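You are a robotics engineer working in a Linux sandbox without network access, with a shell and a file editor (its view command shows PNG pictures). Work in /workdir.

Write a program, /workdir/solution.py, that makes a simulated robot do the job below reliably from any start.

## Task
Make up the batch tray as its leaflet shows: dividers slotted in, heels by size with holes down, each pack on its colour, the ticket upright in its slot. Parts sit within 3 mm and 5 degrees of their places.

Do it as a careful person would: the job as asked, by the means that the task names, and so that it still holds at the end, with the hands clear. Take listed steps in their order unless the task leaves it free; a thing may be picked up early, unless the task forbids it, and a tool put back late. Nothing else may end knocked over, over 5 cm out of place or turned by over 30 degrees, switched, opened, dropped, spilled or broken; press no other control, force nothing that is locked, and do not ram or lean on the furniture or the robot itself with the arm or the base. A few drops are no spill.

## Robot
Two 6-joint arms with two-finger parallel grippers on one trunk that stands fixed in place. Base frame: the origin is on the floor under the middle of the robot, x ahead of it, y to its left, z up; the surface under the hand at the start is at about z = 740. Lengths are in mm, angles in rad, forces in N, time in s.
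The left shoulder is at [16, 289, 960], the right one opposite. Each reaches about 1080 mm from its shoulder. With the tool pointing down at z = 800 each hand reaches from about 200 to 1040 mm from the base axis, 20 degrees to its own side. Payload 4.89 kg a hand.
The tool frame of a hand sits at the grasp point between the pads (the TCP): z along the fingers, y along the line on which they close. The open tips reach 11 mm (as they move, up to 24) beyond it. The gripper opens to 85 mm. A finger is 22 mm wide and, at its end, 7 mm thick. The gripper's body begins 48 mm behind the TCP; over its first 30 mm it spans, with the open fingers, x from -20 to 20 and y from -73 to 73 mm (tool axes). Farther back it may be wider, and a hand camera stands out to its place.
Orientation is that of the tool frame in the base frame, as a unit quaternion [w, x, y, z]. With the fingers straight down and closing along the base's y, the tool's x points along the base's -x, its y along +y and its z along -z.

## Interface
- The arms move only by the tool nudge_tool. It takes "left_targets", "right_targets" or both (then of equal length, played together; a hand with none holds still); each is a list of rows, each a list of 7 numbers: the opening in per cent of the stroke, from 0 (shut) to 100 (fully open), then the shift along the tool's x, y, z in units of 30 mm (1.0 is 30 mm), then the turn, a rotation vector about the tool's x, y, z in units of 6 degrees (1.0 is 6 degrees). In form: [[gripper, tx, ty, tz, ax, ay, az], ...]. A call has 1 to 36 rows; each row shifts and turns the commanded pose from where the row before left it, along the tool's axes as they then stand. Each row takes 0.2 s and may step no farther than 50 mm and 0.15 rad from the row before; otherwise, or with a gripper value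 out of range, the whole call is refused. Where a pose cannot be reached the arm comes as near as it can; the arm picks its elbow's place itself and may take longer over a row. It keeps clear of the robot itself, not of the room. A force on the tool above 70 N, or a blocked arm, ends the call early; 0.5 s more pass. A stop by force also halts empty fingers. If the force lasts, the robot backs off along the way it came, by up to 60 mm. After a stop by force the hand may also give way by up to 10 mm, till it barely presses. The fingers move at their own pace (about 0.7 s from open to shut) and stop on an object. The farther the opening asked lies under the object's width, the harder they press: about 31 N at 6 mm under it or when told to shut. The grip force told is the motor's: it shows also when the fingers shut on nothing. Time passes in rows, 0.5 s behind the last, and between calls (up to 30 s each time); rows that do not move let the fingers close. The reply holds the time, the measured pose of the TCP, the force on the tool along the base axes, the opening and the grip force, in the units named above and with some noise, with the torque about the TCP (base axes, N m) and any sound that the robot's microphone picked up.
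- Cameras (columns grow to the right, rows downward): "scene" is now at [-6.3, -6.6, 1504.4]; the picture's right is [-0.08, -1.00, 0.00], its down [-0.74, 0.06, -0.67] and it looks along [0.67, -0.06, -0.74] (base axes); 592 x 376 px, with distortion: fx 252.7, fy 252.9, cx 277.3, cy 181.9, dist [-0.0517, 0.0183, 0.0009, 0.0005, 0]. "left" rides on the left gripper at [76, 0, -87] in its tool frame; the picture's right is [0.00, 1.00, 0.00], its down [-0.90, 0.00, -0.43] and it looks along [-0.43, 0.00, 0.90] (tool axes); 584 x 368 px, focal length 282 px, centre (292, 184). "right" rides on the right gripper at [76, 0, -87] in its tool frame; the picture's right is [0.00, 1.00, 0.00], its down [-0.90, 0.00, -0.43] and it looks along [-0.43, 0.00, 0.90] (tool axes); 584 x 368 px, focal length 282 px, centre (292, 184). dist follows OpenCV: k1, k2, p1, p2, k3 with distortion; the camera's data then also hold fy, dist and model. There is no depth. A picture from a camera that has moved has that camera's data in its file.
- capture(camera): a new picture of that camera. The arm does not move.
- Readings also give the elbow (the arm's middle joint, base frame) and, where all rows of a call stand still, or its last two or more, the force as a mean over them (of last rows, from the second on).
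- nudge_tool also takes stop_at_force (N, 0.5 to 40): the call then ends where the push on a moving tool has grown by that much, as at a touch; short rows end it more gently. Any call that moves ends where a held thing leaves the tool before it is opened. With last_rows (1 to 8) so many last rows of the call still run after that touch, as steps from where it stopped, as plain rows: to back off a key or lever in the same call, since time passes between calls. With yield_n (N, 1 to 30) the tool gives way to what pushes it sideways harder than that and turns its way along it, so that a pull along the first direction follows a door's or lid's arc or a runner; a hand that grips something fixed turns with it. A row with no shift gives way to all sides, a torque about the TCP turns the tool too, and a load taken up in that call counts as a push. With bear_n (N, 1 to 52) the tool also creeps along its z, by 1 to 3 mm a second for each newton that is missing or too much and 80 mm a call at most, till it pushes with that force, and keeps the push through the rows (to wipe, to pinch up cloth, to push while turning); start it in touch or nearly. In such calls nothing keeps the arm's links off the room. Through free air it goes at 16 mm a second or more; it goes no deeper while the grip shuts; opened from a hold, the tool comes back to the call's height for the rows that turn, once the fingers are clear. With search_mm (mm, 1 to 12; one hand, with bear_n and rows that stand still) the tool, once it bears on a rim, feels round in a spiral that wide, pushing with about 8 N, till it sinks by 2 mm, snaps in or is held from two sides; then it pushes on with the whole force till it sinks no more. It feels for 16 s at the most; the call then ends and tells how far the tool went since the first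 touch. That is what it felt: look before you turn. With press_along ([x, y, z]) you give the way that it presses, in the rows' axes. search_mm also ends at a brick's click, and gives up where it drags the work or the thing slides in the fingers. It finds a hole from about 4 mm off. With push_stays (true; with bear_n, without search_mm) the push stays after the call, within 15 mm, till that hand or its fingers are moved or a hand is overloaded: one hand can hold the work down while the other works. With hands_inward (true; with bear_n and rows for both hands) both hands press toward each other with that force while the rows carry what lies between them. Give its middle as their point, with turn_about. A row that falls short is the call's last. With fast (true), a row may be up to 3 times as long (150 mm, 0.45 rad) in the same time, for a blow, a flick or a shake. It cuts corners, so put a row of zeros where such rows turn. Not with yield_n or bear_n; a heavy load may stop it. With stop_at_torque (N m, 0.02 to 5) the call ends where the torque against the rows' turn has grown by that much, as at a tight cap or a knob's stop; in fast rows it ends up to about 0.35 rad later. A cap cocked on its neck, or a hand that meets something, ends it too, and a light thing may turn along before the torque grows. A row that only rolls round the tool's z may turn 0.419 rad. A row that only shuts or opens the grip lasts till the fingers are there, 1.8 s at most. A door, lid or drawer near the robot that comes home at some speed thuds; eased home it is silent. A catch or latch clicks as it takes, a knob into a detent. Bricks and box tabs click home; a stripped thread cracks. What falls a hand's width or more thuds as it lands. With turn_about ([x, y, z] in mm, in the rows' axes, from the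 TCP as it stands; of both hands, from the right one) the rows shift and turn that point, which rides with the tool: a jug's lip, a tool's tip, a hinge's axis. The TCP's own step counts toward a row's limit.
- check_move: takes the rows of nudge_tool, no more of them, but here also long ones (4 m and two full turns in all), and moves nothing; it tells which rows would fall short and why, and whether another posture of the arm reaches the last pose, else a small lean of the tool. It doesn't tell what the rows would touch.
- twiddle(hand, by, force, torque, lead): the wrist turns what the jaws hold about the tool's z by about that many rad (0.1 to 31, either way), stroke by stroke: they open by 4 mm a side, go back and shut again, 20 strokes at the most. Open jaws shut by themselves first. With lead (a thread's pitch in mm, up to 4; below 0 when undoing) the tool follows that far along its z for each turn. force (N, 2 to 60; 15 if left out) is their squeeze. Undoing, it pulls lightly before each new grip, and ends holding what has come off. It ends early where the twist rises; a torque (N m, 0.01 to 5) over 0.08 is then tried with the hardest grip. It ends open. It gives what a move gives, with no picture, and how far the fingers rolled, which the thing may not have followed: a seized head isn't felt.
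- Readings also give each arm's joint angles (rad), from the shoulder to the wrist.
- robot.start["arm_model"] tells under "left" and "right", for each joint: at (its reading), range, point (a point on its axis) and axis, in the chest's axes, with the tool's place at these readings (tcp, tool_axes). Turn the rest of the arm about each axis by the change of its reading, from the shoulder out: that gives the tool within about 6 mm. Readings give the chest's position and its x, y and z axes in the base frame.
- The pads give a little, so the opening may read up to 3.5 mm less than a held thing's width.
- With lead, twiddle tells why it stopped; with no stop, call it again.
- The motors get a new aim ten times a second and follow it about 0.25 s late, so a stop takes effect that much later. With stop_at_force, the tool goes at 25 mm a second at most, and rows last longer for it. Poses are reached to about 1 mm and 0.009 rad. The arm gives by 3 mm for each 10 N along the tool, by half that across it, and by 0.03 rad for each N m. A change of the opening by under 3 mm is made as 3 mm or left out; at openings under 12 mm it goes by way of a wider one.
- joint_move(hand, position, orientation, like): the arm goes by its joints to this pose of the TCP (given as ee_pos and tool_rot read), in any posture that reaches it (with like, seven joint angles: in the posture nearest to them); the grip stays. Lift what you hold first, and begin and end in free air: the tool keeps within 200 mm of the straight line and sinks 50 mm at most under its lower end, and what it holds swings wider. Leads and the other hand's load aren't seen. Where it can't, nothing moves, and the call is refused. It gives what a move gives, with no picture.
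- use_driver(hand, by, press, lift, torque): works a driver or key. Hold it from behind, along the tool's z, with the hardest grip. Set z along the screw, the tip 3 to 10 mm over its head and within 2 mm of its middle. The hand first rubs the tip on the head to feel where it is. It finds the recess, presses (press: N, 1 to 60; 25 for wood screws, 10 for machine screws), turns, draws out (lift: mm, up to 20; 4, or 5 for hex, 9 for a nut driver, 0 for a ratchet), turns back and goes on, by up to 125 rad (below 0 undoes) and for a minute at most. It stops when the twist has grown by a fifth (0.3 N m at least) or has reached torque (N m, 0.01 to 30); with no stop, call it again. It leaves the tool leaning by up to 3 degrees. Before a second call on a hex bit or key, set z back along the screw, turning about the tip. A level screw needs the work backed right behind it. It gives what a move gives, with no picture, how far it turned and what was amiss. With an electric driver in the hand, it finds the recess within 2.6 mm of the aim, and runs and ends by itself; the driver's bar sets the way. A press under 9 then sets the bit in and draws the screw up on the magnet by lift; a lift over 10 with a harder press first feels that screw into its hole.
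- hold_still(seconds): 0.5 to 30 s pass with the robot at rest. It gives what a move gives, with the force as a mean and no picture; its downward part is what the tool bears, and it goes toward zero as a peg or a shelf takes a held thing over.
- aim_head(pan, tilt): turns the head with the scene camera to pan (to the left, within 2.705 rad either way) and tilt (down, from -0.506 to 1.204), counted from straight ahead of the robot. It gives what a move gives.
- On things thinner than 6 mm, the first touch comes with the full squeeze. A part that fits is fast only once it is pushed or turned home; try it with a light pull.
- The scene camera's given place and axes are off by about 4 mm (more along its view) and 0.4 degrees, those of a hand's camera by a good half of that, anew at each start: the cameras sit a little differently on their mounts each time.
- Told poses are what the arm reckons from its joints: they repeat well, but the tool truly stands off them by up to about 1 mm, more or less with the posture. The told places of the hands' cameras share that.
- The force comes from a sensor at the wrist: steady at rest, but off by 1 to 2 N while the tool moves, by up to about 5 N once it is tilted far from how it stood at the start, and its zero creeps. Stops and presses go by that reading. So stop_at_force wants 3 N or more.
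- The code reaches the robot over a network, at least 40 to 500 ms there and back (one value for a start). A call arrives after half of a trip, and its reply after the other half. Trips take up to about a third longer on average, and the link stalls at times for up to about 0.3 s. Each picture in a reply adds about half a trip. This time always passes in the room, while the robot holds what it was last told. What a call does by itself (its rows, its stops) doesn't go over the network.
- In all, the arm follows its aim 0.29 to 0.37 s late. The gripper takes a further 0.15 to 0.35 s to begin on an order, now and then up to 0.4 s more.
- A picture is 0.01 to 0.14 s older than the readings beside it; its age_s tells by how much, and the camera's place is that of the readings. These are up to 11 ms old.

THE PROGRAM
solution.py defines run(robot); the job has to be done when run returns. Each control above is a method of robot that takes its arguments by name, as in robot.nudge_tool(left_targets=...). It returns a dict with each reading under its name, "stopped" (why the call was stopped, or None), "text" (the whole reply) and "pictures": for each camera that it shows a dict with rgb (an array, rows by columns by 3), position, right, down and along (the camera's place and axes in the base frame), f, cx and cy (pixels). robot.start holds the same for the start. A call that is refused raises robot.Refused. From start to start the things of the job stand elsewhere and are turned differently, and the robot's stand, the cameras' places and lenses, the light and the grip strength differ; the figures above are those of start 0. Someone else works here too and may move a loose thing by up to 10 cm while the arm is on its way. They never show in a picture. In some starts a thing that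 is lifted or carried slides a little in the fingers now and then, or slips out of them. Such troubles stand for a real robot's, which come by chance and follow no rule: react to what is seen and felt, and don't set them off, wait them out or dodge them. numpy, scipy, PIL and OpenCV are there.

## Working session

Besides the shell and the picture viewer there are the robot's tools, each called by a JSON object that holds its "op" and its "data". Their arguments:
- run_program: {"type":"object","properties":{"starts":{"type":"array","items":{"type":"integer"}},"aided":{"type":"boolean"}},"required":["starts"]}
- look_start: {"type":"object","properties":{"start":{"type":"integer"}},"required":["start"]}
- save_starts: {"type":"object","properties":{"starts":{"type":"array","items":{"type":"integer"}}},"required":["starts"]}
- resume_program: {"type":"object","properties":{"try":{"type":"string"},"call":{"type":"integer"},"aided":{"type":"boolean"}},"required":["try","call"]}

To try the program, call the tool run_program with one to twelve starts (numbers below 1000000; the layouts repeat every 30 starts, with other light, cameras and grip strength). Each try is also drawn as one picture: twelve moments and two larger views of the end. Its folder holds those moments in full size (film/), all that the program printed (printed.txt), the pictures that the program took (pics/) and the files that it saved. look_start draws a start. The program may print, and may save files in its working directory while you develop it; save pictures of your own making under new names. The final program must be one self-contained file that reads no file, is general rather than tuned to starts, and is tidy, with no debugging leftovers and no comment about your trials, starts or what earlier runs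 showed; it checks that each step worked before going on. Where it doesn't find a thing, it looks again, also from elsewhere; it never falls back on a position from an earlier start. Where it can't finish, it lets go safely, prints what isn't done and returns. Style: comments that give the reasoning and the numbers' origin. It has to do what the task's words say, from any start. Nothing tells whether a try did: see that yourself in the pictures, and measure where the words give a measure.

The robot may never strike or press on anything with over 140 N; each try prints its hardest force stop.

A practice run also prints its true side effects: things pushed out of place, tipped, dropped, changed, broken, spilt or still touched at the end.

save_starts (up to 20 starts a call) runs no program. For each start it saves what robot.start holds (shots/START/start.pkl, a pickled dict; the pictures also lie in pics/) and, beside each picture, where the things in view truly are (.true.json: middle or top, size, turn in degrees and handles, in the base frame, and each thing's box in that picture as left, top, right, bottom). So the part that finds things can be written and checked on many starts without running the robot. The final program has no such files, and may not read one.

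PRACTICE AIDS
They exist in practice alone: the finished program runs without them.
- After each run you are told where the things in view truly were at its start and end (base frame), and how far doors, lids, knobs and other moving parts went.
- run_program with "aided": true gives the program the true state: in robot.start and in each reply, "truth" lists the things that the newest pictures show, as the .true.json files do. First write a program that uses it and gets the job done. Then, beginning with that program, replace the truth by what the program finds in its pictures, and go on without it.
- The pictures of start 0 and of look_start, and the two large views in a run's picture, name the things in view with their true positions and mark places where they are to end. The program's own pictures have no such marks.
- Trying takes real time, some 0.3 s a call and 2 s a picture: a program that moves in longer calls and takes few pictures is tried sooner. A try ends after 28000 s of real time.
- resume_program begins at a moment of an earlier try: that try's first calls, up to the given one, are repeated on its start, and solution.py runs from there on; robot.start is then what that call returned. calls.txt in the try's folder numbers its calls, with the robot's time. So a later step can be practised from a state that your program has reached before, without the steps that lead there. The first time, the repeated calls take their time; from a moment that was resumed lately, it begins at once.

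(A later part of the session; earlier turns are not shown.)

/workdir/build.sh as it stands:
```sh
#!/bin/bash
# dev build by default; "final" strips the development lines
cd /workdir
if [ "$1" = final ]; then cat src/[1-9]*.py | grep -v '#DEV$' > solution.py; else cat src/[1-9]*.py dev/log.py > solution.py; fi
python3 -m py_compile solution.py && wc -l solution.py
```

{"op": "resume_program", "data": {"try": "081_start3047", "call": 90, "aided": true}}

```text
start 3047: the program ran to its end; ended at 450 s after 52 calls; force stops 0; side effects: none; picture: runs/083_start3047/film.png
truly, at the start (base frame, mm): wooden batch tray middle [673.0, 78.0, 754.0], turned 1.0 degrees; small bare heel middle [639.0, -435.0, 748.0], turned 94.0 degrees; small bare heel middle [876.0, 414.0, 748.0], turned -65.0 degrees; banded pack of grey covers middle [570.0, -260.0, 751.0], turned -19.0 degrees; medium bare heel middle [542.0, 484.0, 749.0], turned 146.0 degrees; medium bare heel middle [693.0, -363.0, 749.0], turned 23.0 degrees; banded pack of white covers middle [905.0, -179.0, 751.0], turned -163.0 degrees; large bare heel middle [864.0, -314.0, 751.0], turned -72.0 degrees; large bare heel middle [669.0, 478.0, 751.0], turned -141.0 degrees; banded pack of red covers middle [704.0, -154.0, 751.0], turned -74.0 degrees; long divider middle [688.0, 341.0, 757.0], turned -2.0 degrees; short divider middle [686.0, 281.0, 757.0], turned -2.0 degrees; long divider middle [687.0, 311.0, 757.0], turned -2.0 degrees; short divider middle [686.0, 251.0, 757.0], turned -2.0 degrees; yellow batch ticket middle [880.0, 140.0, 775.0], turned -90.0 degrees; feed plate middle [660.0, -510.0, 761.0], turned 0.0 degrees
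truly, at the end (base frame, mm): wooden batch tray middle [671.0, 76.0, 754.0], turned 2.0 degrees; small bare heel middle [639.0, -435.0, 748.0], turned 94.0 degrees; small bare heel middle [876.0, 414.0, 748.0], turned -65.0 degrees; banded pack of grey covers middle [570.0, -260.0, 751.0], turned -19.0 degrees; medium bare heel middle [542.0, 484.0, 749.0], turned 146.0 degrees; medium bare heel middle [693.0, -363.0, 749.0], turned 23.0 degrees; banded pack of white covers middle [905.0, -179.0, 751.0], turned -163.0 degrees; large bare heel middle [864.0, -314.0, 751.0], turned -72.0 degrees; large bare heel middle [669.0, 478.0, 751.0], turned -141.0 degrees; banded pack of red covers middle [704.0, -154.0, 751.0], turned -74.0 degrees; long divider middle [673.0, 30.0, 757.0], turned 2.0 degrees; short divider middle [686.0, 281.0, 757.0], turned -1.0 degrees; long divider middle [670.0, 108.0, 757.0], turned 2.0 degrees; short divider middle [594.0, 67.0, 757.0], turned -88.0 degrees; yellow batch ticket middle [880.0, 140.0, 775.0], turned -90.0 degrees; star nut middle [563.0, -650.0, 749.0], turned -90.0 degrees
The tray is made up, and every part was seen in its place.
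```

{"op": "resume_program", "data": {"try": "081_start3017", "call": 113, "aided": true}}

```text
start 3017: the program ran to its end; ended at 499 s after 52 calls; force stops 0; side effects: none; picture: runs/084_start3017/film.png
truly, at the start (base frame, mm): wooden batch tray middle [673.0, 78.0, 754.0], turned 1.0 degrees; small bare heel middle [639.0, -435.0, 748.0], turned 94.0 degrees; small bare heel middle [876.0, 414.0, 748.0], turned -65.0 degrees; banded pack of grey covers middle [570.0, -260.0, 751.0], turned -19.0 degrees; medium bare heel middle [542.0, 484.0, 749.0], turned 146.0 degrees; medium bare heel middle [693.0, -363.0, 749.0], turned 23.0 degrees; banded pack of white covers middle [905.0, -179.0, 751.0], turned -163.0 degrees; large bare heel middle [864.0, -314.0, 751.0], turned -72.0 degrees; large bare heel middle [669.0, 478.0, 751.0], turned -141.0 degrees; banded pack of red covers middle [704.0, -154.0, 751.0], turned -74.0 degrees; long divider middle [688.0, 341.0, 757.0], turned -2.0 degrees; short divider middle [686.0, 281.0, 757.0], turned -2.0 degrees; long divider middle [687.0, 311.0, 757.0], turned -2.0 degrees; short divider middle [686.0, 251.0, 757.0], turned -2.0 degrees; yellow batch ticket middle [880.0, 140.0, 775.0], turned -90.0 degrees; feed plate middle [660.0, -510.0, 761.0], turned 0.0 degrees
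truly, at the end (base frame, mm): wooden batch tray middle [671.0, 78.0, 754.0], turned 1.0 degrees; small bare heel middle [639.0, -435.0, 748.0], turned 94.0 degrees; small bare heel middle [876.0, 414.0, 748.0], turned -65.0 degrees; banded pack of grey covers middle [570.0, -260.0, 751.0], turned -19.0 degrees; medium bare heel middle [542.0, 484.0, 749.0], turned 146.0 degrees; medium bare heel middle [693.0, -363.0, 749.0], turned 23.0 degrees; banded pack of white covers middle [905.0, -179.0, 751.0], turned -163.0 degrees; large bare heel middle [864.0, -314.0, 751.0], turned -72.0 degrees; large bare heel middle [669.0, 478.0, 751.0], turned -141.0 degrees; banded pack of red covers middle [704.0, -154.0, 751.0], turned -74.0 degrees; long divider middle [673.0, 32.0, 757.0], turned 2.0 degrees; short divider middle [686.0, 284.0, 757.0], turned -2.0 degrees; long divider middle [671.0, 110.0, 757.0], turned 2.0 degrees; short divider middle [594.0, 69.0, 757.0], turned -89.0 degrees; yellow batch ticket middle [880.0, 140.0, 775.0], turned -90.0 degrees; star nut middle [563.0, -650.0, 749.0], turned -90.0 degrees
The tray is made up, and every part was seen in its place.
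```

```bash
cd /workdir && for r in runs/083_* runs/084_*; do echo $r; grep -v -E "picture|carry|fine|  tray|short by" $r/log.txt | cut -c1-150 | head -50; done
```

```text
runs/083_start3047
EMULATED resume short divider
  upright short divider 0.6 [ 662.24  243.35  740.     -0.     -0.   -167.18]
  tumbled 0.94 [ 662.3   243.58  742.15    1.68    0.26 -167.01]
  found TRUE-est [ 0.1 -0.7  3. ] yaw -179.8 tilt 178 INVERTED
short divider t=270.7 at [ 662.24  243.35  740.     -0.     -0.   -167.18] off [173.36 -73.44  -6.     0.     0.   101.42]
  plan Plan left price 4.1 grasp 0.0 to [-37.     0.    29.    88.79]
  look 0.98 [-4.63 -0.39  0.21] TRUE-est [ 4.7 -0.3  3. ] yaw 180.0 tilt 178
  grip 4.0 of 4.0 opening 22 [0.2, 0.2, -0.2]
  held TRUE-est [4.9 0.5 2.5] yaw 179.7 tilt 158
  #16 t=326.9 stopped: stopped in row 19 (left hand): the force on the tool changed by as much as was asked; the commanded pose now lies on the row's 
  seated -2.8 [0.7, 0.3, 1.5]
  upright short divider 0.44 [629.97  74.   746.     0.     0.    91.33]
  tumbled 0.95 [608.98  73.47 769.21  65.7   67.18  72.06]
  found TRUE-est [0.3 0.  0.1] yaw 179.8 tilt 90 
short divider t=343.9 at [608.98  73.47 769.21  65.7   67.18  72.06] off [  4.93 -15.81  23.21  85.95  -0.09  -0.15]
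  plan Relay left price 12.8 grasp 3.9 to [-92.76 -60.04 182.22  -1.32]
  look 0.96 [-0.47  0.86 -0.07] TRUE-est [ 0.8 -0.7 -0.1] yaw 179.7 tilt 90
  grip 22.1 of 22.0 opening 39 [0.1, -0.2, 0.1]
  relay False [-0.21  0.31  0.43  0.2   0.02  0.04]
  held TRUE-est [-0.7 -0.7  0.1] yaw -179.6 tilt 0
  end in 0.3 [-0.1, 0.5, -0.5]
  at wall False 2.2 [0.6, 2.7, -0.5]
  level False [-0.2, 0.1, -0.4] [0.01, 0.03, 0.07]
  #47 t=438.6 stopped: stopped in row 10 (right hand): the force on the tool changed by as much as was asked; the commanded pose now lies on the row's
  seated -0.3 [-0.5, -0.1, -0.1]
  look 0.93 [ 0.   -0.06  0.26] TRUE-est [-1.6 -0.7  0. ] yaw -179.6 tilt 0
  DONE short divider [ 0.16 -0.46 -0.01]
END 449.3
runs/084_start3017
EMULATED resume short divider
  upright short divider 0.57 [ 669.26  254.52  740.     -0.     -0.   -171.69]
  tumbled 0.94 [ 668.01  254.65  742.66    2.27    0.16 -171.44]
  found TRUE-est [-0.2  0.6  0.3] yaw 179.5 tilt 178 INVERTED
short divider t=329.6 at [ 668.01  254.65  742.66    2.27    0.16 -171.44] off [183.88 -80.24  -3.34  -1.28   1.14  97.15]
  plan Plan left price 4.0 grasp 0.0 to [-37.     0.    29.    88.79]
  look 0.97 [ 0.88 -0.13 -0.03] TRUE-est [-1.1  0.8 -0.2] yaw 179.5 tilt 178
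  grip 4.0 of 4.0 opening 18 [0.2, 0.3, 0.7]
  held TRUE-est [-1.9  0.6  0.7] yaw 179.8 tilt 158
  #16 t=383.8 stopped: stopped in row 17 (left hand): the force on the tool changed by as much as was asked; the commanded pose now lies on the row's 
  seated -0.7 [1.4, -1.5, 1.0]
  upright short divider 0.38 [629.37  68.51 746.     0.     0.   -88.65]
  tumbled 0.88 [608.06  68.11 769.42  66.18  67.77  71.56]
  found TRUE-est [-0.3 -0.1 -0. ] yaw 179.8 tilt 90 
short divider t=398.8 at [608.06  68.11 769.42  66.18  67.77  71.56] off [ -1.   -15.22  23.42  86.71  -0.04  -0.33]
  plan Relay left price 12.8 grasp 3.9 to [-92.31 -60.63 182.22  -1.34]
  look 0.96 [-0.81  0.77  0.38] TRUE-est [ 0.4 -0.7  0.1] yaw 179.7 tilt 90
  grip 22.0 of 22.0 opening 39 [0.1, 0.1, 0.1]
  relay False [ 0.06  0.07 -0.14  0.05  0.09 -0.12]
  held TRUE-est [ 0.7  0.3 -0.6] yaw 179.9 tilt 0
  end in 0.8 [-0.5, 0.0, 0.9]
  at wall False 2.2 [-0.2, -0.1, 0.9]
  #46 t=485.9 stopped: stopped in row 11 (right hand): the force on the tool changed by as much as was asked; the commanded pose now lies on the row's
  level True [0.3, -1.1, 1.2] [0.12, 0.08, 0.01]
  #47 t=488.9 stopped: stopped in row 12 (right hand): the force on the tool changed by as much as was asked; the commanded pose now lies on the row's
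  seated -0.3 [-0.2, 0.6, 2.5]
  look 0.98 [-0.   -0.4   0.05] TRUE-est [-1.1  0.4  0. ] yaw 179.6 tilt 0
  DONE short divider [ 0.2  -0.43  0.03]
END 499.1
```

```bash
cd /workdir && cp -r src dev/src_ctx16b && ./build.sh final && grep -nE '#DEV|log\(|pickle|open\(|dump\(|truth' solution.py; cp solution.py dev/solution_085.py; python3 -m pyflakes solution.py 2>&1 | head; awk 'length>135' solution.py | wc -l
```

```text
2417 solution.py
1008:        red, green, blue = np.moveaxis(np.log(cv2.GaussianBlur(view.image, (0, 0), 0.8) + 8), 2, 0)
python3.13: No module named pyflakes
1
```

{"op": "run_program", "data": {"starts": [3070,3071,3072,3073,3074,3075,3076,3077,3078,3079], "aided": false}}

```text
start 3070: the program ran to its end; ended at 595 s after 276 calls; force stops 0; side effects: none; picture: runs/085_start3070/film.png
truly, at the start (base frame, mm): wooden batch tray middle [707.0, -60.0, 754.0], turned -90.0 degrees; small bare heel middle [662.0, -510.0, 748.0], turned 43.0 degrees; small bare heel middle [716.0, 385.0, 748.0], turned -166.0 degrees; banded pack of grey covers middle [533.0, -215.0, 751.0], turned -91.0 degrees; medium bare heel middle [627.0, 329.0, 749.0], turned -57.0 degrees; medium bare heel middle [567.0, -395.0, 749.0], turned 11.0 degrees; banded pack of white covers middle [917.0, -323.0, 751.0], turned -37.0 degrees; large bare heel middle [853.0, -454.0, 751.0], turned 22.0 degrees; large bare heel middle [772.0, 300.0, 751.0], turned 0.0 degrees; banded pack of red covers middle [691.0, -325.0, 751.0], turned 113.0 degrees; long divider middle [748.0, 234.0, 757.0], turned 4.0 degrees; short divider middle [752.0, 174.0, 757.0], turned 4.0 degrees; long divider middle [750.0, 204.0, 757.0], turned 4.0 degrees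; short divider middle [755.0, 144.0, 757.0], turned 4.0 degrees; yellow batch ticket middle [881.0, 37.0, 775.0], turned -105.0 degrees; divider rack middle [751.0, 189.0, 747.0], turned -86.0 degrees
truly, at the end (base frame, mm): wooden batch tray middle [705.0, -58.0, 754.0], turned -90.0 degrees; small bare heel middle [620.0, -22.0, 754.0], turned -90.0 degrees; small bare heel middle [619.0, 61.0, 754.0], turned -89.0 degrees; banded pack of grey covers middle [620.0, -140.0, 757.0], turned -89.0 degrees; medium bare heel middle [698.0, 61.0, 756.0], turned -90.0 degrees; medium bare heel middle [698.0, -22.0, 756.0], turned -91.0 degrees; banded pack of white covers middle [699.0, -139.0, 757.0], turned -90.0 degrees; large bare heel middle [775.0, -22.0, 757.0], turned -89.0 degrees; large bare heel middle [776.0, 62.0, 757.0], turned -88.0 degrees; banded pack of red covers middle [778.0, -140.0, 757.0], turned -90.0 degrees; long divider middle [660.0, -58.0, 757.0], turned -90.0 degrees; short divider middle [698.0, -62.0, 757.0], turned 0.0 degrees; long divider middle [738.0, -58.0, 757.0], turned -90.0 degrees; short divider middle [698.0, 20.0, 757.0], turned 0.0 degrees; yellow batch ticket middle [829.0, -139.0, 779.0], turned -90.0 degrees; feed plate middle [660.0, -610.0, 761.0], turned 0.0 degrees
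Trying again, as the fingers did not get hold of the medium heel.
The tray is made up, and every part was seen in its place.

start 3071: the program ran to its end; ended at 795 s after 309 calls; force stops 0; side effects: none; picture: runs/085_start3071/film.png
truly, at the start (base frame, mm): wooden batch tray middle [644.0, 65.0, 754.0], turned -90.0 degrees; small bare heel middle [518.0, -321.0, 748.0], turned -115.0 degrees; small bare heel middle [807.0, 414.0, 748.0], turned 22.0 degrees; banded pack of grey covers middle [553.0, -193.0, 751.0], turned 38.0 degrees; medium bare heel middle [573.0, 463.0, 749.0], turned 12.0 degrees; medium bare heel middle [524.0, -418.0, 749.0], turned -53.0 degrees; banded pack of white covers middle [870.0, -255.0, 751.0], turned 103.0 degrees; large bare heel middle [807.0, -398.0, 751.0], turned 40.0 degrees; large bare heel middle [666.0, 448.0, 751.0], turned 40.0 degrees; banded pack of red covers middle [713.0, -210.0, 751.0], turned -77.0 degrees; long divider middle [655.0, 350.0, 757.0], turned 0.0 degrees; short divider middle [655.0, 290.0, 757.0], turned 0.0 degrees; long divider middle [655.0, 320.0, 757.0], turned 0.0 degrees; short divider middle [655.0, 260.0, 757.0], turned 0.0 degrees; yellow batch ticket middle [826.0, 112.0, 775.0], turned -74.0 degrees; divider rack middle [655.0, 305.0, 747.0], turned -90.0 degrees
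truly, at the end (base frame, mm): wooden batch tray middle [643.0, 68.0, 754.0], turned -89.0 degrees; small bare heel middle [557.0, 104.0, 754.0], turned -89.0 degrees; small bare heel middle [556.0, 186.0, 754.0], turned -89.0 degrees; banded pack of grey covers middle [559.0, -16.0, 757.0], turned -89.0 degrees; medium bare heel middle [634.0, 187.0, 756.0], turned -89.0 degrees; medium bare heel middle [635.0, 105.0, 756.0], turned -91.0 degrees; banded pack of white covers middle [637.0, -15.0, 757.0], turned -90.0 degrees; large bare heel middle [713.0, 106.0, 757.0], turned -89.0 degrees; large bare heel middle [712.0, 189.0, 757.0], turned -89.0 degrees; banded pack of red covers middle [716.0, -13.0, 757.0], turned -90.0 degrees; long divider middle [597.0, 67.0, 757.0], turned -89.0 degrees; short divider middle [636.0, 64.0, 757.0], turned 1.0 degrees; long divider middle [675.0, 69.0, 757.0], turned -89.0 degrees; short divider middle [635.0, 146.0, 757.0], turned 1.0 degrees; yellow batch ticket middle [770.0, -12.0, 779.0], turned -90.0 degrees; star nut middle [513.0, -650.0, 749.0], turned -90.0 degrees
The long divider did not go in.
Trying again, as the fingers did not get hold of the medium heel.
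The tray is made up, and every part was seen in its place.

start 3072: the program ran to its end; ended at 648 s after 305 calls; force stops 0; side effects: none; picture: runs/085_start3072/film.png
truly, at the start (base frame, mm): wooden batch tray middle [692.0, 11.0, 754.0], turned -89.0 degrees; small bare heel middle [551.0, -490.0, 748.0], turned -26.0 degrees; small bare heel middle [867.0, 407.0, 748.0], turned -167.0 degrees; banded pack of grey covers middle [577.0, -370.0, 751.0], turned -94.0 degrees; medium bare heel middle [579.0, 417.0, 749.0], turned -51.0 degrees; medium bare heel middle [671.0, -474.0, 749.0], turned -143.0 degrees; banded pack of white covers middle [752.0, -200.0, 751.0], turned -179.0 degrees; large bare heel middle [802.0, -429.0, 751.0], turned 24.0 degrees; large bare heel middle [672.0, 420.0, 751.0], turned -49.0 degrees; banded pack of red covers middle [682.0, -322.0, 751.0], turned -70.0 degrees; long divider middle [697.0, 313.0, 757.0], turned 2.0 degrees; short divider middle [699.0, 253.0, 757.0], turned 2.0 degrees; long divider middle [698.0, 283.0, 757.0], turned 2.0 degrees; short divider middle [700.0, 223.0, 757.0], turned 2.0 degrees; yellow batch ticket middle [864.0, 165.0, 775.0], turned -86.0 degrees; feed plate middle [660.0, -560.0, 761.0], turned 0.0 degrees
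truly, at the end (base frame, mm): wooden batch tray middle [690.0, 12.0, 754.0], turned -89.0 degrees; small bare heel middle [605.0, 48.0, 754.0], turned -89.0 degrees; small bare heel middle [604.0, 130.0, 754.0], turned -89.0 degrees; banded pack of grey covers middle [607.0, -72.0, 757.0], turned -89.0 degrees; medium bare heel middle [681.0, 130.0, 756.0], turned -89.0 degrees; medium bare heel middle [683.0, 49.0, 756.0], turned -90.0 degrees; banded pack of white covers middle [683.0, -71.0, 757.0], turned -90.0 degrees; large bare heel middle [761.0, 50.0, 757.0], turned -89.0 degrees; large bare heel middle [759.0, 131.0, 757.0], turned -91.0 degrees; banded pack of red covers middle [764.0, -68.0, 757.0], turned -89.0 degrees; long divider middle [644.0, 11.0, 757.0], turned -89.0 degrees; short divider middle [683.0, 8.0, 757.0], turned 1.0 degrees; long divider middle [722.0, 12.0, 757.0], turned -89.0 degrees; short divider middle [682.0, 89.0, 757.0], turned 1.0 degrees; yellow batch ticket middle [817.0, -68.0, 779.0], turned -89.0 degrees; feed plate middle [660.0, -560.0, 761.0], turned 0.0 degrees
The tray is made up, and every part was seen in its place.

start 3073: the program ran to its end; ended at 709 s after 319 calls; force stops 0; side effects: none; picture: runs/085_start3073/film.png
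truly, at the start (base frame, mm): wooden batch tray middle [633.0, -43.0, 754.0], turned -94.0 degrees; small bare heel middle [585.0, -507.0, 748.0], turned 161.0 degrees; small bare heel middle [705.0, 340.0, 748.0], turned -87.0 degrees; banded pack of grey covers middle [545.0, -312.0, 751.0], turned -98.0 degrees; medium bare heel middle [500.0, 307.0, 749.0], turned 118.0 degrees; medium bare heel middle [704.0, -500.0, 749.0], turned -140.0 degrees; banded pack of white covers middle [883.0, -317.0, 751.0], turned 149.0 degrees; large bare heel middle [831.0, -424.0, 751.0], turned 22.0 degrees; large bare heel middle [593.0, 311.0, 751.0], turned -157.0 degrees; banded pack of red covers middle [667.0, -343.0, 751.0], turned -106.0 degrees; long divider middle [655.0, 250.0, 757.0], turned 0.0 degrees; short divider middle [655.0, 190.0, 757.0], turned 0.0 degrees; long divider middle [655.0, 220.0, 757.0], turned 0.0 degrees; short divider middle [655.0, 160.0, 757.0], turned 0.0 degrees; yellow batch ticket middle [824.0, 11.0, 775.0], turned -87.0 degrees; divider rack middle [655.0, 205.0, 747.0], turned -90.0 degrees
truly, at the end (base frame, mm): wooden batch tray middle [632.0, -37.0, 754.0], turned -93.0 degrees; small bare heel middle [550.0, 4.0, 754.0], turned -94.0 degrees; small bare heel middle [555.0, 86.0, 754.0], turned -93.0 degrees; banded pack of grey covers middle [542.0, -114.0, 757.0], turned -93.0 degrees; medium bare heel middle [632.0, 82.0, 756.0], turned -95.0 degrees; medium bare heel middle [626.0, 2.0, 756.0], turned -94.0 degrees; banded pack of white covers middle [619.0, -118.0, 757.0], turned -94.0 degrees; large bare heel middle [705.0, -5.0, 757.0], turned -94.0 degrees; large bare heel middle [710.0, 76.0, 757.0], turned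 -94.0 degrees; banded pack of red covers middle [698.0, -123.0, 757.0], turned -94.0 degrees; long divider middle [586.0, -34.0, 757.0], turned -93.0 degrees; short divider middle [625.0, -41.0, 757.0], turned -3.0 degrees; long divider middle [663.0, -39.0, 757.0], turned -93.0 degrees; short divider middle [629.0, 41.0, 757.0], turned -3.0 degrees; yellow batch ticket middle [752.0, -125.0, 779.0], turned -93.0 degrees; address label middle [703.0, 485.0, 815.0], turned -90.0 degrees
The long divider did not go in.
Trying again, as the fingers did not get hold of the medium heel.
The tray is made up, and every part was seen in its place.

start 3074: the program ran to its end; ended at 645 s after 301 calls; force stops 0; side effects: none; picture: runs/085_start3074/film.png
truly, at the start (base frame, mm): wooden batch tray middle [639.0, 44.0, 754.0], turned -89.0 degrees; small bare heel middle [506.0, -213.0, 748.0], turned -112.0 degrees; small bare heel middle [739.0, 471.0, 748.0], turned 69.0 degrees; banded pack of grey covers middle [830.0, -181.0, 751.0], turned 95.0 degrees; medium bare heel middle [520.0, 493.0, 749.0], turned 78.0 degrees; medium bare heel middle [585.0, -368.0, 749.0], turned -160.0 degrees; banded pack of white covers middle [734.0, -259.0, 751.0], turned -94.0 degrees; large bare heel middle [800.0, -379.0, 751.0], turned 170.0 degrees; large bare heel middle [646.0, 476.0, 751.0], turned -17.0 degrees; banded pack of red covers middle [620.0, -218.0, 751.0], turned -133.0 degrees; long divider middle [724.0, 361.0, 757.0], turned 6.0 degrees; short divider middle [730.0, 302.0, 757.0], turned 6.0 degrees; long divider middle [727.0, 332.0, 757.0], turned 6.0 degrees; short divider middle [733.0, 272.0, 757.0], turned 6.0 degrees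; yellow batch ticket middle [855.0, 53.0, 775.0], turned -68.0 degrees; divider rack middle [729.0, 317.0, 747.0], turned -84.0 degrees
truly, at the end (base frame, mm): wooden batch tray middle [639.0, 45.0, 754.0], turned -88.0 degrees; small bare heel middle [552.0, 79.0, 754.0], turned -88.0 degrees; small bare heel middle [550.0, 161.0, 754.0], turned -88.0 degrees; banded pack of grey covers middle [556.0, -40.0, 757.0], turned -89.0 degrees; medium bare heel middle [628.0, 165.0, 756.0], turned -88.0 degrees; medium bare heel middle [631.0, 80.0, 756.0], turned -89.0 degrees; banded pack of white covers middle [633.0, -38.0, 757.0], turned -88.0 degrees; large bare heel middle [707.0, 164.0, 757.0], turned -88.0 degrees; large bare heel middle [709.0, 83.0, 757.0], turned -88.0 degrees; banded pack of red covers middle [711.0, -35.0, 757.0], turned -88.0 degrees; long divider middle [593.0, 43.0, 757.0], turned -88.0 degrees; short divider middle [632.0, 40.0, 757.0], turned 2.0 degrees; long divider middle [670.0, 45.0, 757.0], turned -88.0 degrees; short divider middle [630.0, 122.0, 757.0], turned 2.0 degrees; yellow batch ticket middle [766.0, -34.0, 779.0], turned -89.0 degrees; star nut middle [513.0, -650.0, 749.0], turned -90.0 degrees
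Trying again, as the fingers did not get hold of the large heel.
The tray is made up, and every part was seen in its place.

start 3075: the program ran to its end; ended at 662 s after 289 calls; force stops 0; side effects: none; picture: runs/085_start3075/film.png
truly, at the start (base frame, mm): wooden batch tray middle [717.0, -66.0, 754.0], turned -80.0 degrees; small bare heel middle [604.0, -464.0, 748.0], turned 86.0 degrees; small bare heel middle [925.0, 359.0, 748.0], turned 95.0 degrees; banded pack of grey covers middle [665.0, -379.0, 751.0], turned 177.0 degrees; medium bare heel middle [605.0, 241.0, 749.0], turned 89.0 degrees; medium bare heel middle [677.0, -513.0, 749.0], turned -49.0 degrees; banded pack of white covers middle [1006.0, -334.0, 751.0], turned -30.0 degrees; large bare heel middle [863.0, -510.0, 751.0], turned -104.0 degrees; large bare heel middle [718.0, 403.0, 751.0], turned 147.0 degrees; banded pack of red covers middle [801.0, -374.0, 751.0], turned 67.0 degrees; long divider middle [816.0, 242.0, 757.0], turned -2.0 degrees; short divider middle [814.0, 182.0, 757.0], turned -2.0 degrees; long divider middle [815.0, 212.0, 757.0], turned -2.0 degrees; short divider middle [813.0, 152.0, 757.0], turned -2.0 degrees; yellow batch ticket middle [929.0, 5.0, 775.0], turned -88.0 degrees; feed plate middle [710.0, -610.0, 761.0], turned 0.0 degrees
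truly, at the end (base frame, mm): wooden batch tray middle [715.0, -65.0, 754.0], turned -80.0 degrees; small bare heel middle [626.0, -43.0, 754.0], turned -80.0 degrees; small bare heel middle [610.0, 37.0, 754.0], turned -80.0 degrees; banded pack of grey covers middle [645.0, -161.0, 757.0], turned -80.0 degrees; medium bare heel middle [687.0, 50.0, 756.0], turned -79.0 degrees; medium bare heel middle [701.0, -29.0, 756.0], turned -82.0 degrees; banded pack of white covers middle [721.0, -147.0, 757.0], turned -80.0 degrees; large bare heel middle [764.0, 64.0, 757.0], turned -81.0 degrees; large bare heel middle [778.0, -16.0, 757.0], turned -80.0 degrees; banded pack of red covers middle [798.0, -133.0, 757.0], turned -80.0 degrees; long divider middle [670.0, -73.0, 757.0], turned -80.0 degrees; short divider middle [709.0, -71.0, 757.0], turned 10.0 degrees; long divider middle [746.0, -60.0, 757.0], turned -80.0 degrees; short divider middle [694.0, 10.0, 757.0], turned 10.0 degrees; yellow batch ticket middle [852.0, -123.0, 779.0], turned -80.0 degrees; feed plate middle [710.0, -610.0, 761.0], turned 0.0 degrees
The tray is made up, and every part was seen in its place.

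start 3076: the program ran to its end; ended at 705 s after 342 calls; force stops 0; side effects: none; picture: runs/085_start3076/film.png
truly, at the start (base frame, mm): wooden batch tray middle [698.0, -10.0, 754.0], turned -88.0 degrees; small bare heel middle [603.0, -430.0, 748.0], turned 54.0 degrees; small bare heel middle [717.0, 412.0, 748.0], turned 2.0 degrees; banded pack of grey covers middle [578.0, -296.0, 751.0], turned -120.0 degrees; medium bare heel middle [566.0, 418.0, 749.0], turned -113.0 degrees; medium bare heel middle [797.0, -364.0, 749.0], turned -45.0 degrees; banded pack of white covers middle [843.0, -264.0, 751.0], turned -158.0 degrees; large bare heel middle [900.0, -369.0, 751.0], turned 73.0 degrees; large bare heel middle [671.0, 488.0, 751.0], turned -113.0 degrees; banded pack of red covers middle [698.0, -301.0, 751.0], turned -82.0 degrees; long divider middle [749.0, 300.0, 757.0], turned 5.0 degrees; short divider middle [754.0, 240.0, 757.0], turned 5.0 degrees; long divider middle [751.0, 270.0, 757.0], turned 5.0 degrees; short divider middle [756.0, 210.0, 757.0], turned 5.0 degrees; yellow batch ticket middle [885.0, 55.0, 775.0], turned -81.0 degrees; divider rack middle [752.0, 255.0, 747.0], turned -85.0 degrees
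truly, at the end (base frame, mm): wooden batch tray middle [698.0, -9.0, 754.0], turned -88.0 degrees; small bare heel middle [612.0, 25.0, 754.0], turned -87.0 degrees; small bare heel middle [608.0, 107.0, 754.0], turned -88.0 degrees; banded pack of grey covers middle [616.0, -94.0, 757.0], turned -87.0 degrees; medium bare heel middle [686.0, 111.0, 756.0], turned -88.0 degrees; medium bare heel middle [690.0, 28.0, 756.0], turned -88.0 degrees; banded pack of white covers middle [693.0, -91.0, 757.0], turned -88.0 degrees; large bare heel middle [766.0, 31.0, 757.0], turned -86.0 degrees; large bare heel middle [764.0, 113.0, 757.0], turned -88.0 degrees; banded pack of red covers middle [773.0, -87.0, 757.0], turned -87.0 degrees; long divider middle [652.0, -11.0, 757.0], turned -88.0 degrees; short divider middle [691.0, -13.0, 757.0], turned 2.0 degrees; long divider middle [729.0, -8.0, 757.0], turned -88.0 degrees; short divider middle [688.0, 69.0, 757.0], turned 2.0 degrees; yellow batch ticket middle [825.0, -85.0, 780.0], turned -88.0 degrees; feed plate middle [660.0, -560.0, 761.0], turned 0.0 degrees
Trying again, as the part has left the fingers.
Trying again, as the part has left the fingers.
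The ticket did not go in.
The tray is made up, and every part was seen in its place.

start 3077: the program ran to its end; ended at 717 s after 342 calls; force stops 0; side effects: none; picture: runs/085_start3077/film.png
truly, at the start (base frame, mm): wooden batch tray middle [673.0, 78.0, 754.0], turned 1.0 degrees; small bare heel middle [639.0, -435.0, 748.0], turned 94.0 degrees; small bare heel middle [876.0, 414.0, 748.0], turned -65.0 degrees; banded pack of grey covers middle [570.0, -260.0, 751.0], turned -19.0 degrees; medium bare heel middle [542.0, 484.0, 749.0], turned 146.0 degrees; medium bare heel middle [693.0, -363.0, 749.0], turned 23.0 degrees; banded pack of white covers middle [905.0, -179.0, 751.0], turned -163.0 degrees; large bare heel middle [864.0, -314.0, 751.0], turned -72.0 degrees; large bare heel middle [669.0, 478.0, 751.0], turned -141.0 degrees; banded pack of red covers middle [704.0, -154.0, 751.0], turned -74.0 degrees; long divider middle [688.0, 341.0, 757.0], turned -2.0 degrees; short divider middle [686.0, 281.0, 757.0], turned -2.0 degrees; long divider middle [687.0, 311.0, 757.0], turned -2.0 degrees; short divider middle [686.0, 251.0, 757.0], turned -2.0 degrees; yellow batch ticket middle [880.0, 140.0, 775.0], turned -90.0 degrees; divider rack middle [687.0, 296.0, 747.0], turned -92.0 degrees
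truly, at the end (base frame, mm): wooden batch tray middle [671.0, 78.0, 754.0], turned 1.0 degrees; small bare heel middle [553.0, -10.0, 754.0], turned 2.0 degrees; small bare heel middle [636.0, -8.0, 754.0], turned 1.0 degrees; banded pack of grey covers middle [754.0, -4.0, 757.0], turned 1.0 degrees; medium bare heel middle [553.0, 68.0, 756.0], turned 2.0 degrees; medium bare heel middle [634.0, 70.0, 756.0], turned 2.0 degrees; banded pack of white covers middle [753.0, 74.0, 757.0], turned 1.0 degrees; large bare heel middle [632.0, 148.0, 757.0], turned 1.0 degrees; large bare heel middle [550.0, 146.0, 757.0], turned 4.0 degrees; banded pack of red covers middle [750.0, 151.0, 757.0], turned 1.0 degrees; long divider middle [672.0, 32.0, 757.0], turned 2.0 degrees; short divider middle [675.0, 71.0, 757.0], turned 91.0 degrees; long divider middle [669.0, 109.0, 757.0], turned 1.0 degrees; short divider middle [593.0, 69.0, 757.0], turned 92.0 degrees; yellow batch ticket middle [750.0, 205.0, 779.0], turned 1.0 degrees; star nut middle [563.0, -650.0, 749.0], turned -90.0 degrees
Trying again, as the fingers did not get hold of the medium heel.
Trying again, as the part has left the fingers.
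The tray is made up, and every part was seen in its place.

start 3078: the program ran to its end; ended at 731 s after 322 calls; force stops 0; side effects: none; picture: runs/085_start3078/film.png
truly, at the start (base frame, mm): wooden batch tray middle [697.0, -7.0, 754.0], turned -90.0 degrees; small bare heel middle [701.0, -356.0, 748.0], turned 88.0 degrees; small bare heel middle [780.0, 410.0, 748.0], turned -174.0 degrees; banded pack of grey covers middle [607.0, -261.0, 751.0], turned 23.0 degrees; medium bare heel middle [597.0, 439.0, 749.0], turned -140.0 degrees; medium bare heel middle [715.0, -456.0, 749.0], turned 150.0 degrees; banded pack of white covers middle [778.0, -271.0, 751.0], turned -104.0 degrees; large bare heel middle [941.0, -396.0, 751.0], turned 111.0 degrees; large bare heel middle [689.0, 432.0, 751.0], turned -156.0 degrees; banded pack of red covers middle [968.0, -244.0, 751.0], turned 69.0 degrees; long divider middle [712.0, 347.0, 757.0], turned -2.0 degrees; short divider middle [710.0, 287.0, 757.0], turned -2.0 degrees; long divider middle [711.0, 317.0, 757.0], turned -2.0 degrees; short divider middle [708.0, 257.0, 757.0], turned -2.0 degrees; yellow batch ticket middle [885.0, 74.0, 775.0], turned -89.0 degrees; divider rack middle [710.0, 302.0, 747.0], turned -92.0 degrees
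truly, at the end (base frame, mm): wooden batch tray middle [695.0, -3.0, 754.0], turned -89.0 degrees; small bare heel middle [610.0, 33.0, 754.0], turned -89.0 degrees; small bare heel middle [609.0, 114.0, 754.0], turned -89.0 degrees; banded pack of grey covers middle [611.0, -86.0, 757.0], turned -90.0 degrees; medium bare heel middle [687.0, 117.0, 756.0], turned -90.0 degrees; medium bare heel middle [687.0, 33.0, 756.0], turned -88.0 degrees; banded pack of white covers middle [689.0, -85.0, 757.0], turned -90.0 degrees; large bare heel middle [765.0, 33.0, 757.0], turned -89.0 degrees; large bare heel middle [765.0, 116.0, 757.0], turned -89.0 degrees; banded pack of red covers middle [766.0, -84.0, 757.0], turned -90.0 degrees; long divider middle [650.0, -4.0, 757.0], turned -89.0 degrees; short divider middle [688.0, -7.0, 757.0], turned 1.0 degrees; long divider middle [727.0, -3.0, 757.0], turned -89.0 degrees; short divider middle [687.0, 74.0, 757.0], turned 1.0 degrees; yellow batch ticket middle [822.0, -84.0, 779.0], turned -89.0 degrees; feed plate middle [660.0, -560.0, 761.0], turned 0.0 degrees
The long divider did not go in.
The long divider did not go in.
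The tray is made up, and every part was seen in its place.

start 3079: the program ran to its end; ended at 890 s after 353 calls; force stops 0; side effects: none; picture: runs/085_start3079/film.png
truly, at the start (base frame, mm): wooden batch tray middle [778.0, 46.0, 754.0], turned -100.0 degrees; small bare heel middle [684.0, -342.0, 748.0], turned 15.0 degrees; small bare heel middle [1005.0, 426.0, 748.0], turned 47.0 degrees; banded pack of grey covers middle [753.0, -228.0, 751.0], turned -8.0 degrees; medium bare heel middle [676.0, 467.0, 749.0], turned -99.0 degrees; medium bare heel middle [824.0, -322.0, 749.0], turned 74.0 degrees; banded pack of white covers middle [989.0, -33.0, 751.0], turned -94.0 degrees; large bare heel middle [898.0, -210.0, 751.0], turned 66.0 degrees; large bare heel middle [756.0, 439.0, 751.0], turned -157.0 degrees; banded pack of red covers middle [959.0, -346.0, 751.0], turned 7.0 degrees; long divider middle [805.0, 350.0, 757.0], turned 0.0 degrees; short divider middle [805.0, 290.0, 757.0], turned 0.0 degrees; long divider middle [805.0, 320.0, 757.0], turned 0.0 degrees; short divider middle [805.0, 260.0, 757.0], turned 0.0 degrees; yellow batch ticket middle [992.0, 174.0, 775.0], turned -100.0 degrees; feed plate middle [760.0, -510.0, 761.0], turned 0.0 degrees
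truly, at the end (base frame, mm): wooden batch tray middle [777.0, 47.0, 754.0], turned -100.0 degrees; small bare heel middle [700.0, 99.0, 754.0], turned -100.0 degrees; small bare heel middle [714.0, 179.0, 754.0], turned -101.0 degrees; banded pack of grey covers middle [678.0, -19.0, 757.0], turned -100.0 degrees; medium bare heel middle [790.0, 166.0, 756.0], turned -98.0 degrees; medium bare heel middle [776.0, 84.0, 755.0], turned -98.0 degrees; banded pack of white covers middle [756.0, -33.0, 757.0], turned -100.0 degrees; large bare heel middle [853.0, 71.0, 757.0], turned -99.0 degrees; large bare heel middle [868.0, 153.0, 757.0], turned -99.0 degrees; banded pack of red covers middle [832.0, -44.0, 757.0], turned -100.0 degrees; long divider middle [732.0, 55.0, 757.0], turned -100.0 degrees; short divider middle [769.0, 44.0, 757.0], turned 170.0 degrees; long divider middle [809.0, 41.0, 757.0], turned -100.0 degrees; short divider middle [784.0, 125.0, 757.0], turned -10.0 degrees; yellow batch ticket middle [885.0, -55.0, 779.0], turned -100.0 degrees; star nut middle [663.0, -650.0, 749.0], turned -90.0 degrees
Trying again, as the part has left the fingers.
Trying again, as the white pack is not where it should be.
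The tray is made up, and every part was seen in its place.
```

```bash
cd /workdir && head -2 dev/r075.txt && cat > dev/r085.txt <<'EOF'
3070 705 -58 -90, 620 -22 -90, 619 61 -89, 620 -140 -89, 698 61 -90, 698 -22 -91, 699 -139 -90, 775 -22 -89, 776 62 -88, 778 -140 -90, 660 -58 -90, 698 -62 0, 738 -58 -90, 698 20 0, 829 -139 -90
3071 643 68 -89, 557 104 -89, 556 186 -89, 559 -16 -89, 634 187 -89, 635 105 -91, 637 -15 -90, 713 106 -89, 712 189 -89, 716 -13 -90, 597 67 -89, 636 64 1, 675 69 -89, 635 146 1, 770 -12 -90
3072 690 12 -89, 605 48 -89, 604 130 -89, 607 -72 -89, 681 130 -89, 683 49 -90, 683 -71 -90, 761 50 -89, 759 131 -91, 764 -68 -89, 644 11 -89, 683 8 1, 722 12 -89, 682 89 1, 817 -68 -89
3073 632 -37 -93, 550 4 -94, 555 86 -93, 542 -114 -93, 632 82 -95, 626 2 -94, 619 -118 -94, 705 -5 -94, 710 76 -94, 698 -123 -94, 586 -34 -93, 625 -41 -3, 663 -39 -93, 629 41 -3, 752 -125 -93
3074 639 45 -88, 552 79 -88, 550 161 -88, 556 -40 -89, 628 165 -88, 631 80 -89, 633 -38 -88, 707 164 -88, 709 83 -88, 711 -35 -88, 593 43 -88, 632 40 2, 670 45 -88, 630 122 2, 766 -34 -89
3075 715 -65 -80, 626 -43 -80, 610 37 -80, 645 -161 -80, 687 50 -79, 701 -29 -82, 721 -147 -80, 764 64 -81, 778 -16 -80, 798 -133 -80, 670 -73 -80, 709 -71 10, 746 -60 -80, 694 10 10, 852 -123 -80
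3076 698 -9 -88, 612 25 -87, 608 107 -88, 616 -94 -87, 686 111 -88, 690 28 -88, 693 -91 -88, 766 31 -86, 764 113 -88, 773 -87 -87, 652 -11 -88, 691 -13 2, 729 -8 -88, 688 69 2, 825 -85 -88
3077 671 78 1, 553 -10 2, 636 -8 1, 754 -4 1, 553 68 2, 634 70 2, 753 74 1, 632 148 1, 550 146 4, 750 151 1, 672 32 2, 675 71 91, 669 109 1, 593 69 92, 750 205 1
3078 695 -3 -89, 610 33 -89, 609 114 -89, 611 -86 -90, 687 117 -90, 687 33 -88, 689 -85 -90, 765 33 -89, 765 116 -89, 766 -84 -90, 650 -4 -89, 688 -7 1, 727 -3 -89, 687 74 1, 822 -84 -89
3079 777 47 -100, 700 99 -100, 714 179 -101, 678 -19 -100, 790 166 -98, 776 84 -98, 756 -33 -100, 853 71 -99, 868 153 -99, 832 -44 -100, 732 55 -100, 769 44 170, 809 41 -100, 784 125 -10, 885 -55 -100
EOF
python3 dev/score.py dev/r085.txt | head -30; cat dev/score.py; grep -h -i "hardest\|force" runs/085_*/printed.txt | head
```

```text
3060 649 -47 -90, 566 -10 -90, 566 72 -90, 563 -129 -90, 643 73 -90, 643 -10 -90, 642 -129 -90, 720 -12 -90, 721 72 -90, 721 -130 -91, 603 -47 -90, 642 -52 0, 681 -48 -90, 643 31 180, 774 -131 -90
3061 707 -109 -90, 622 -72 -89, 622 10 -90, 622 -190 -89, 700 -72 -89, 700 9 -88, 699 -191 -89, 778 -72 -92, 778 10 -89, 778 -190 -90, 661 -109 -90, 700 -113 0, 739 -109 -90, 700 -31 0, 832 -190 -90
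3070 | yaw+0.00: worst 2.0 mm (red) 2.0 deg | yaw+0.20: worst 1.7 mm (red) 1.8 deg [0.7 0.7 0.4 0.4 1.  1.2 1.5 0.9 1.7 1.  0.  1.  0.3 1.4]
3071 | yaw+0.00: worst 1.0 mm (white) 2.0 deg | yaw+0.00: worst 1.0 mm (white) 2.0 deg [0.6 0.5 0.7 0.2 0.4 1.  0.4 0.8 0.6 0.2 0.1 0.4 0.4 0.6]
3072 | yaw+0.00: worst 1.7 mm (red) 2.0 deg | yaw-0.10: worst 1.9 mm (red) 1.9 deg [0.7 0.9 1.  0.9 0.6 1.6 0.6 1.1 1.9 0.3 0.1 0.5 0.9 0.7]
3073 | yaw+0.00: worst 2.3 mm (l) 2.0 deg | yaw-0.40: worst 2.0 mm (m) 1.6 deg [1.2 1.1 0.3 0.2 2.  1.2 0.7 1.6 0.1 0.3 0.5 0.9 0.7 1.3]
3074 | yaw+0.00: worst 2.7 mm (l) 1.0 deg | yaw-0.50: worst 1.8 mm (l) 0.5 deg [1.3 1.2 0.8 1.5 1.8 1.4 1.8 0.8 1.1 0.8 0.8 1.3 0.8 0.3]
3075 | yaw+0.00: worst 1.3 mm (white) 2.0 deg | yaw+0.10: worst 1.5 mm (white) 2.1 deg [1.3 0.5 0.8 1.  1.  1.5 0.6 0.4 1.3 0.3 0.9 0.8 0.7 0.9]
3076 | yaw+0.00: worst 1.9 mm (red) 2.0 deg | yaw+0.30: worst 1.5 mm (T) 1.7 deg [0.6 0.6 0.5 1.4 0.6 1.3 1.5 0.3 1.3 0.2 0.3 1.  0.4 1.5]
3077 | yaw+0.00: worst 1.8 mm (red) 3.0 deg | yaw+0.50: worst 1.5 mm (L) 2.5 deg [1.3 0.2 1.5 0.8 0.2 0.9 0.2 0.2 1.1 0.2 0.2 1.5 0.2 0.3]
3078 | yaw+0.00: worst 2.3 mm (l) 1.0 deg | yaw-0.45: worst 1.8 mm (l) 1.4 deg [0.4 1.2 0.3 1.1 1.1 0.2 1.8 0.7 0.8 1.1 0.1 0.3 1.  1.2]
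3079 | yaw+0.00: worst 2.2 mm (red) 2.0 deg | yaw+0.00: worst 2.2 mm (red) 2.0 deg [0.9 0.1 1.1 1.  0.8 0.5 0.4 1.2 2.2 0.3 0.5 0.7 0.4 1. ]
s      mean [-0.11  0.23  0.13] sd [0.69 0.59 0.38]
s      mean [ 0.09 -0.04  0.03] sd [0.57 0.55 0.51]
grey   mean [ 0.1  -0.16  0.03] sd [0.55 0.56 0.46]
m      mean [-0.16 -0.18  0.13] sd [0.82 0.4  0.9 ]
m      mean [ 0.12 -0.21 -0.37] sd [0.94 0.53 1.28]
white  mean [ 0.09 -0.49 -0.37] sd [0.6  0.86 0.42]
l      mean [ 0.62 -0.31  0.23] sd [0.7  0.54 0.79]
l      mean [0.08 0.05 0.33] sd [0.87 0.22 1.18]
red    mean [-0.55  0.06 -0.17] sd [0.66 1.06 0.49]
L      mean [0.13 0.24 0.14] sd [0.33 0.4  0.29]
S      mean [ 0.16 -0.06  0.04] sd [0.4  0.15 0.32]
L      mean [ 0.14 -0.29  0.04] sd [0.54 0.68 0.32]
S      mean [ 0.27 -0.    0.14] sd [0.45 0.33 0.29]
T      mean [-0.3  -0.13 -0.16] sd [0.56 0.78 0.42]
import sys,numpy as np
# rows: start, then x y yaw of: tray s s grey m m white l l red L S L S ticket
P={'s':[(-119,-78),(-37,-78)],'m':[(-119,0),(-37,0)],'l':[(-119,78),(-37,78)],'grey':[(82,-78)],'white':[(82,0)],'red':[(82,78)],'L':[(0,39),(0,-39)],'S':[(-78,0),(4,0)],'T':[(82,132)]}
K='s s grey m m white l l red L S L S T'.split()
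for line in open(sys.argv[1]):
    a=np.array(line.replace(',',' ').split(),float)
    if not len(a): continue
    st=int(a[0]); a=a[1:].reshape(-1,3); assert len(a)==15,(st,len(a))
    def errs(dy):
        t=np.radians(a[0,2]+dy); R=np.array([[np.cos(t),np.sin(t)],[-np.sin(t),np.cos(t)]]); out=[]
        for k,p in zip(K,a[1:]):
            q=R@(p[:2]-a[0,:2])+[0,7]; e=min((q-np.array(g) for g in P[k]),key=np.linalg.norm)
            d=p[2]-a[0,2]-dy-(90 if k=='S' else 0); m=180 if k in'LST' else 360
            out.append((*e,(d+m/2)%m-m/2))
        return np.array(out)
    dy=min(np.linspace(-.5,.5,21),key=lambda d:(errs(d)[:,:2]**2).sum())
    s=f'{st}'
    for d in (0,dy):
        e=errs(d); n=np.linalg.norm(e[:,:2],axis=1); s+=f' | yaw{d:+.2f}: worst {n.max():.1f} mm ({K[n.argmax()]}) {np.abs(e[:,2]).max():.1f} deg'
    print(s, np.round(n,1))
    ALL=globals().setdefault('ALL',[]); ALL.append(e)
A=np.array(ALL)
for i,k in enumerate(K): print(f'{k:6}','mean',A[:,i].mean(0).round(2),'sd',A[:,i].std(0).round(2))
if len(sys.argv)>2:
    for k in ('red','grey','white'): print(k,[tuple(float(v) for v in r.round(1)) for r in A[:,K.index(k)]])
```

View /workdir/runs/085_start3076/film.png

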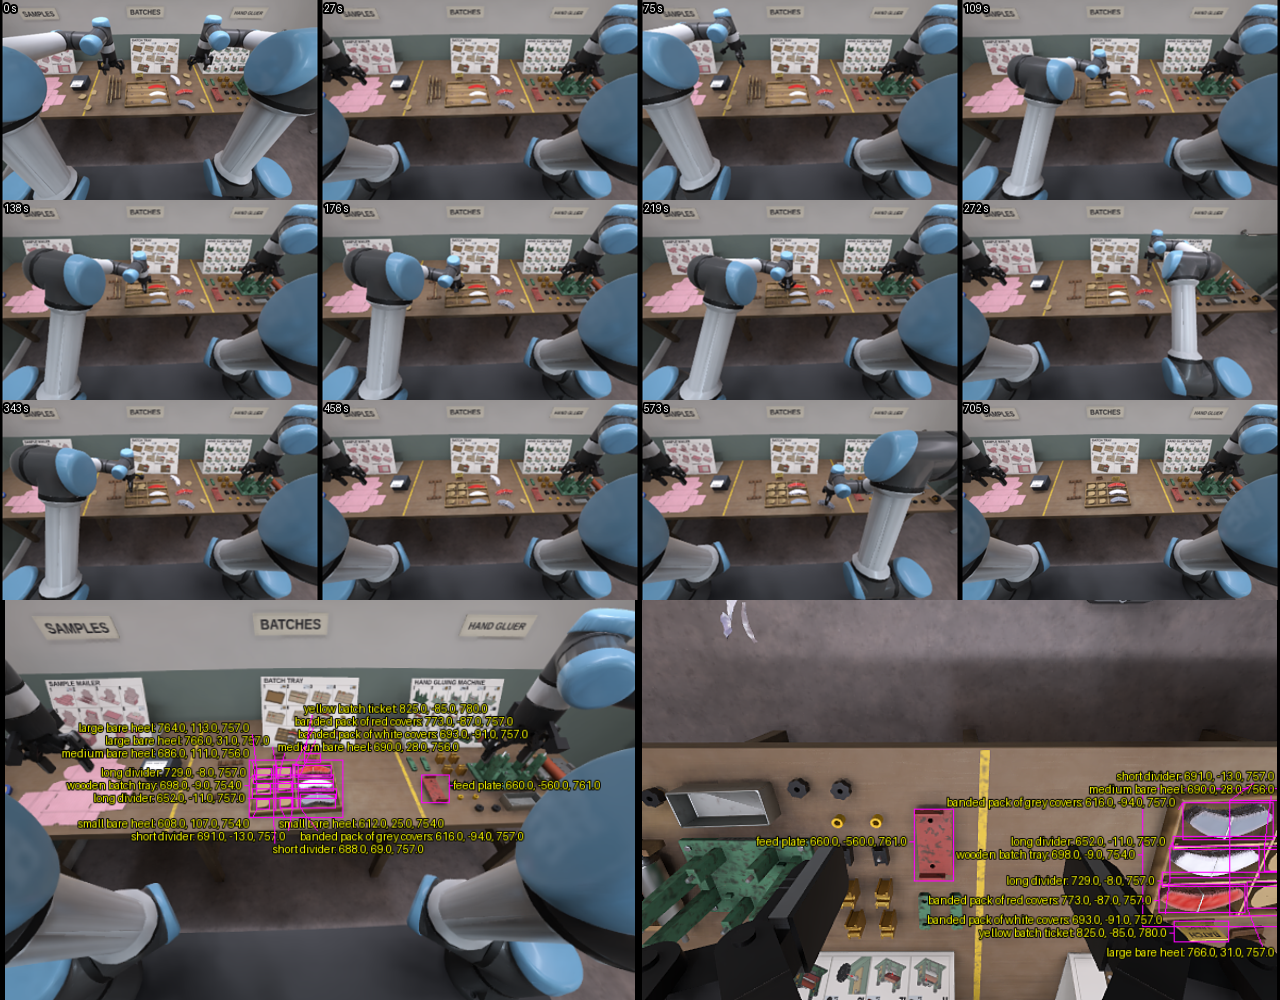

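```bash
cd /workdir && head -5 runs/085_start3070/calls.txt; ls runs/085_start3070 runs/085_start3070/pics | head -30; grep -c . runs/085_start3070/calls.txt; cat runs/085_start3070/printed.txt; for n in 059 061 066 073 075 085; do echo $n; cat runs/${n}_*/printed.txt | sort | uniq -c | sort -rn; done
```

```text
1 2.4 s nudge_tool
2 2.5 s capture
3 2.6 s capture
4 6.4 s nudge_tool
5 6.5 s capture
runs/085_start3070:
calls.txt
film
film.png
pics
printed.txt
solution.py

runs/085_start3070/pics:
000_left.json
000_left.png
000_right.json
000_right.png
000_scene.json
000_scene.png
002_left.json
002_left.png
003_right.json
003_right.png
006_left.json
006_left.png
007_right.json
007_right.png
009_left.json
009_left.png
010_right.json
010_right.png
014_right.json
014_right.png
017_right.json
276
Trying again, as the fingers did not get hold of the medium heel.
The tray is made up, and every part was seen in its place.
059
     11 The tray is made up, and every part was seen in its place.
      1 Trying again, as the fingers did not get hold of the small heel.
      1 Trying again, as the fingers did not get hold of the red pack.
      1 Trying again, as the fingers did not get hold of the medium heel.
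      1 Trying again, as the fingers did not get hold of the large heel.
      1 Trying again, as the fingers did not get hold of the grey pack.
061
     10 The tray is made up, and every part was seen in its place.
      2 Trying again, as the part has left the fingers.
      2 Trying again, as the fingers did not get hold of the medium heel.
      1 Trying again, as the red pack is not where it should be.
      1 Trying again, as the fingers did not get hold of the white pack.
      1 Trying again, as the fingers did not get hold of the small heel.
      1 Trying again, as the fingers did not get hold of the large heel.
066
     10 The tray is made up, and every part was seen in its place.
      5 Trying again, as the fingers did not get hold of the long divider.
      5 The long divider did not go in.
      4 Trying again, as the part has left the fingers.
      2 Trying again, as the short divider is not where it should be.
      2 The ticket did not go in.
      1 Trying again, as there is no way to take the long divider.
      1 The short divider did not go in.
073
     24 Trying again, as the fingers did not get hold of the long divider.
      9 The tray is made up, and every part was seen in its place.
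      2 Trying again, as the part has left the fingers.
      2 The ticket did not go in.
      1 Trying again, as there is no way to take the long divider.
      1 Trying again, as the ticket could not be put down.
      1 Trying again, as the fingers did not get hold of the medium heel.
      1 The long divider did not go in.
      1 Stopped, as the long divider would not go into its place. Not done: long divider, long divider, short divider, short divider, large heel, large heel, medium heel, medium heel, small heel, small heel, red pack, white pack, grey pack, ticket.
075
     10 The tray is made up, and every part was seen in its place.
      3 Trying again, as the part has left the fingers.
      1 Trying again, as the fingers did not get hold of the white pack.
      1 Trying again, as the fingers did not get hold of the red pack.
      1 The short divider did not go in.
      1 The long divider did not go in.
085
     10 The tray is made up, and every part was seen in its place.
      4 Trying again, as the part has left the fingers.
      4 Trying again, as the fingers did not get hold of the medium heel.
      4 The long divider did not go in.
      1 Trying again, as the white pack is not where it should be.
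      1 Trying again, as the fingers did not get hold of the large heel.
      1 The ticket did not go in.
```

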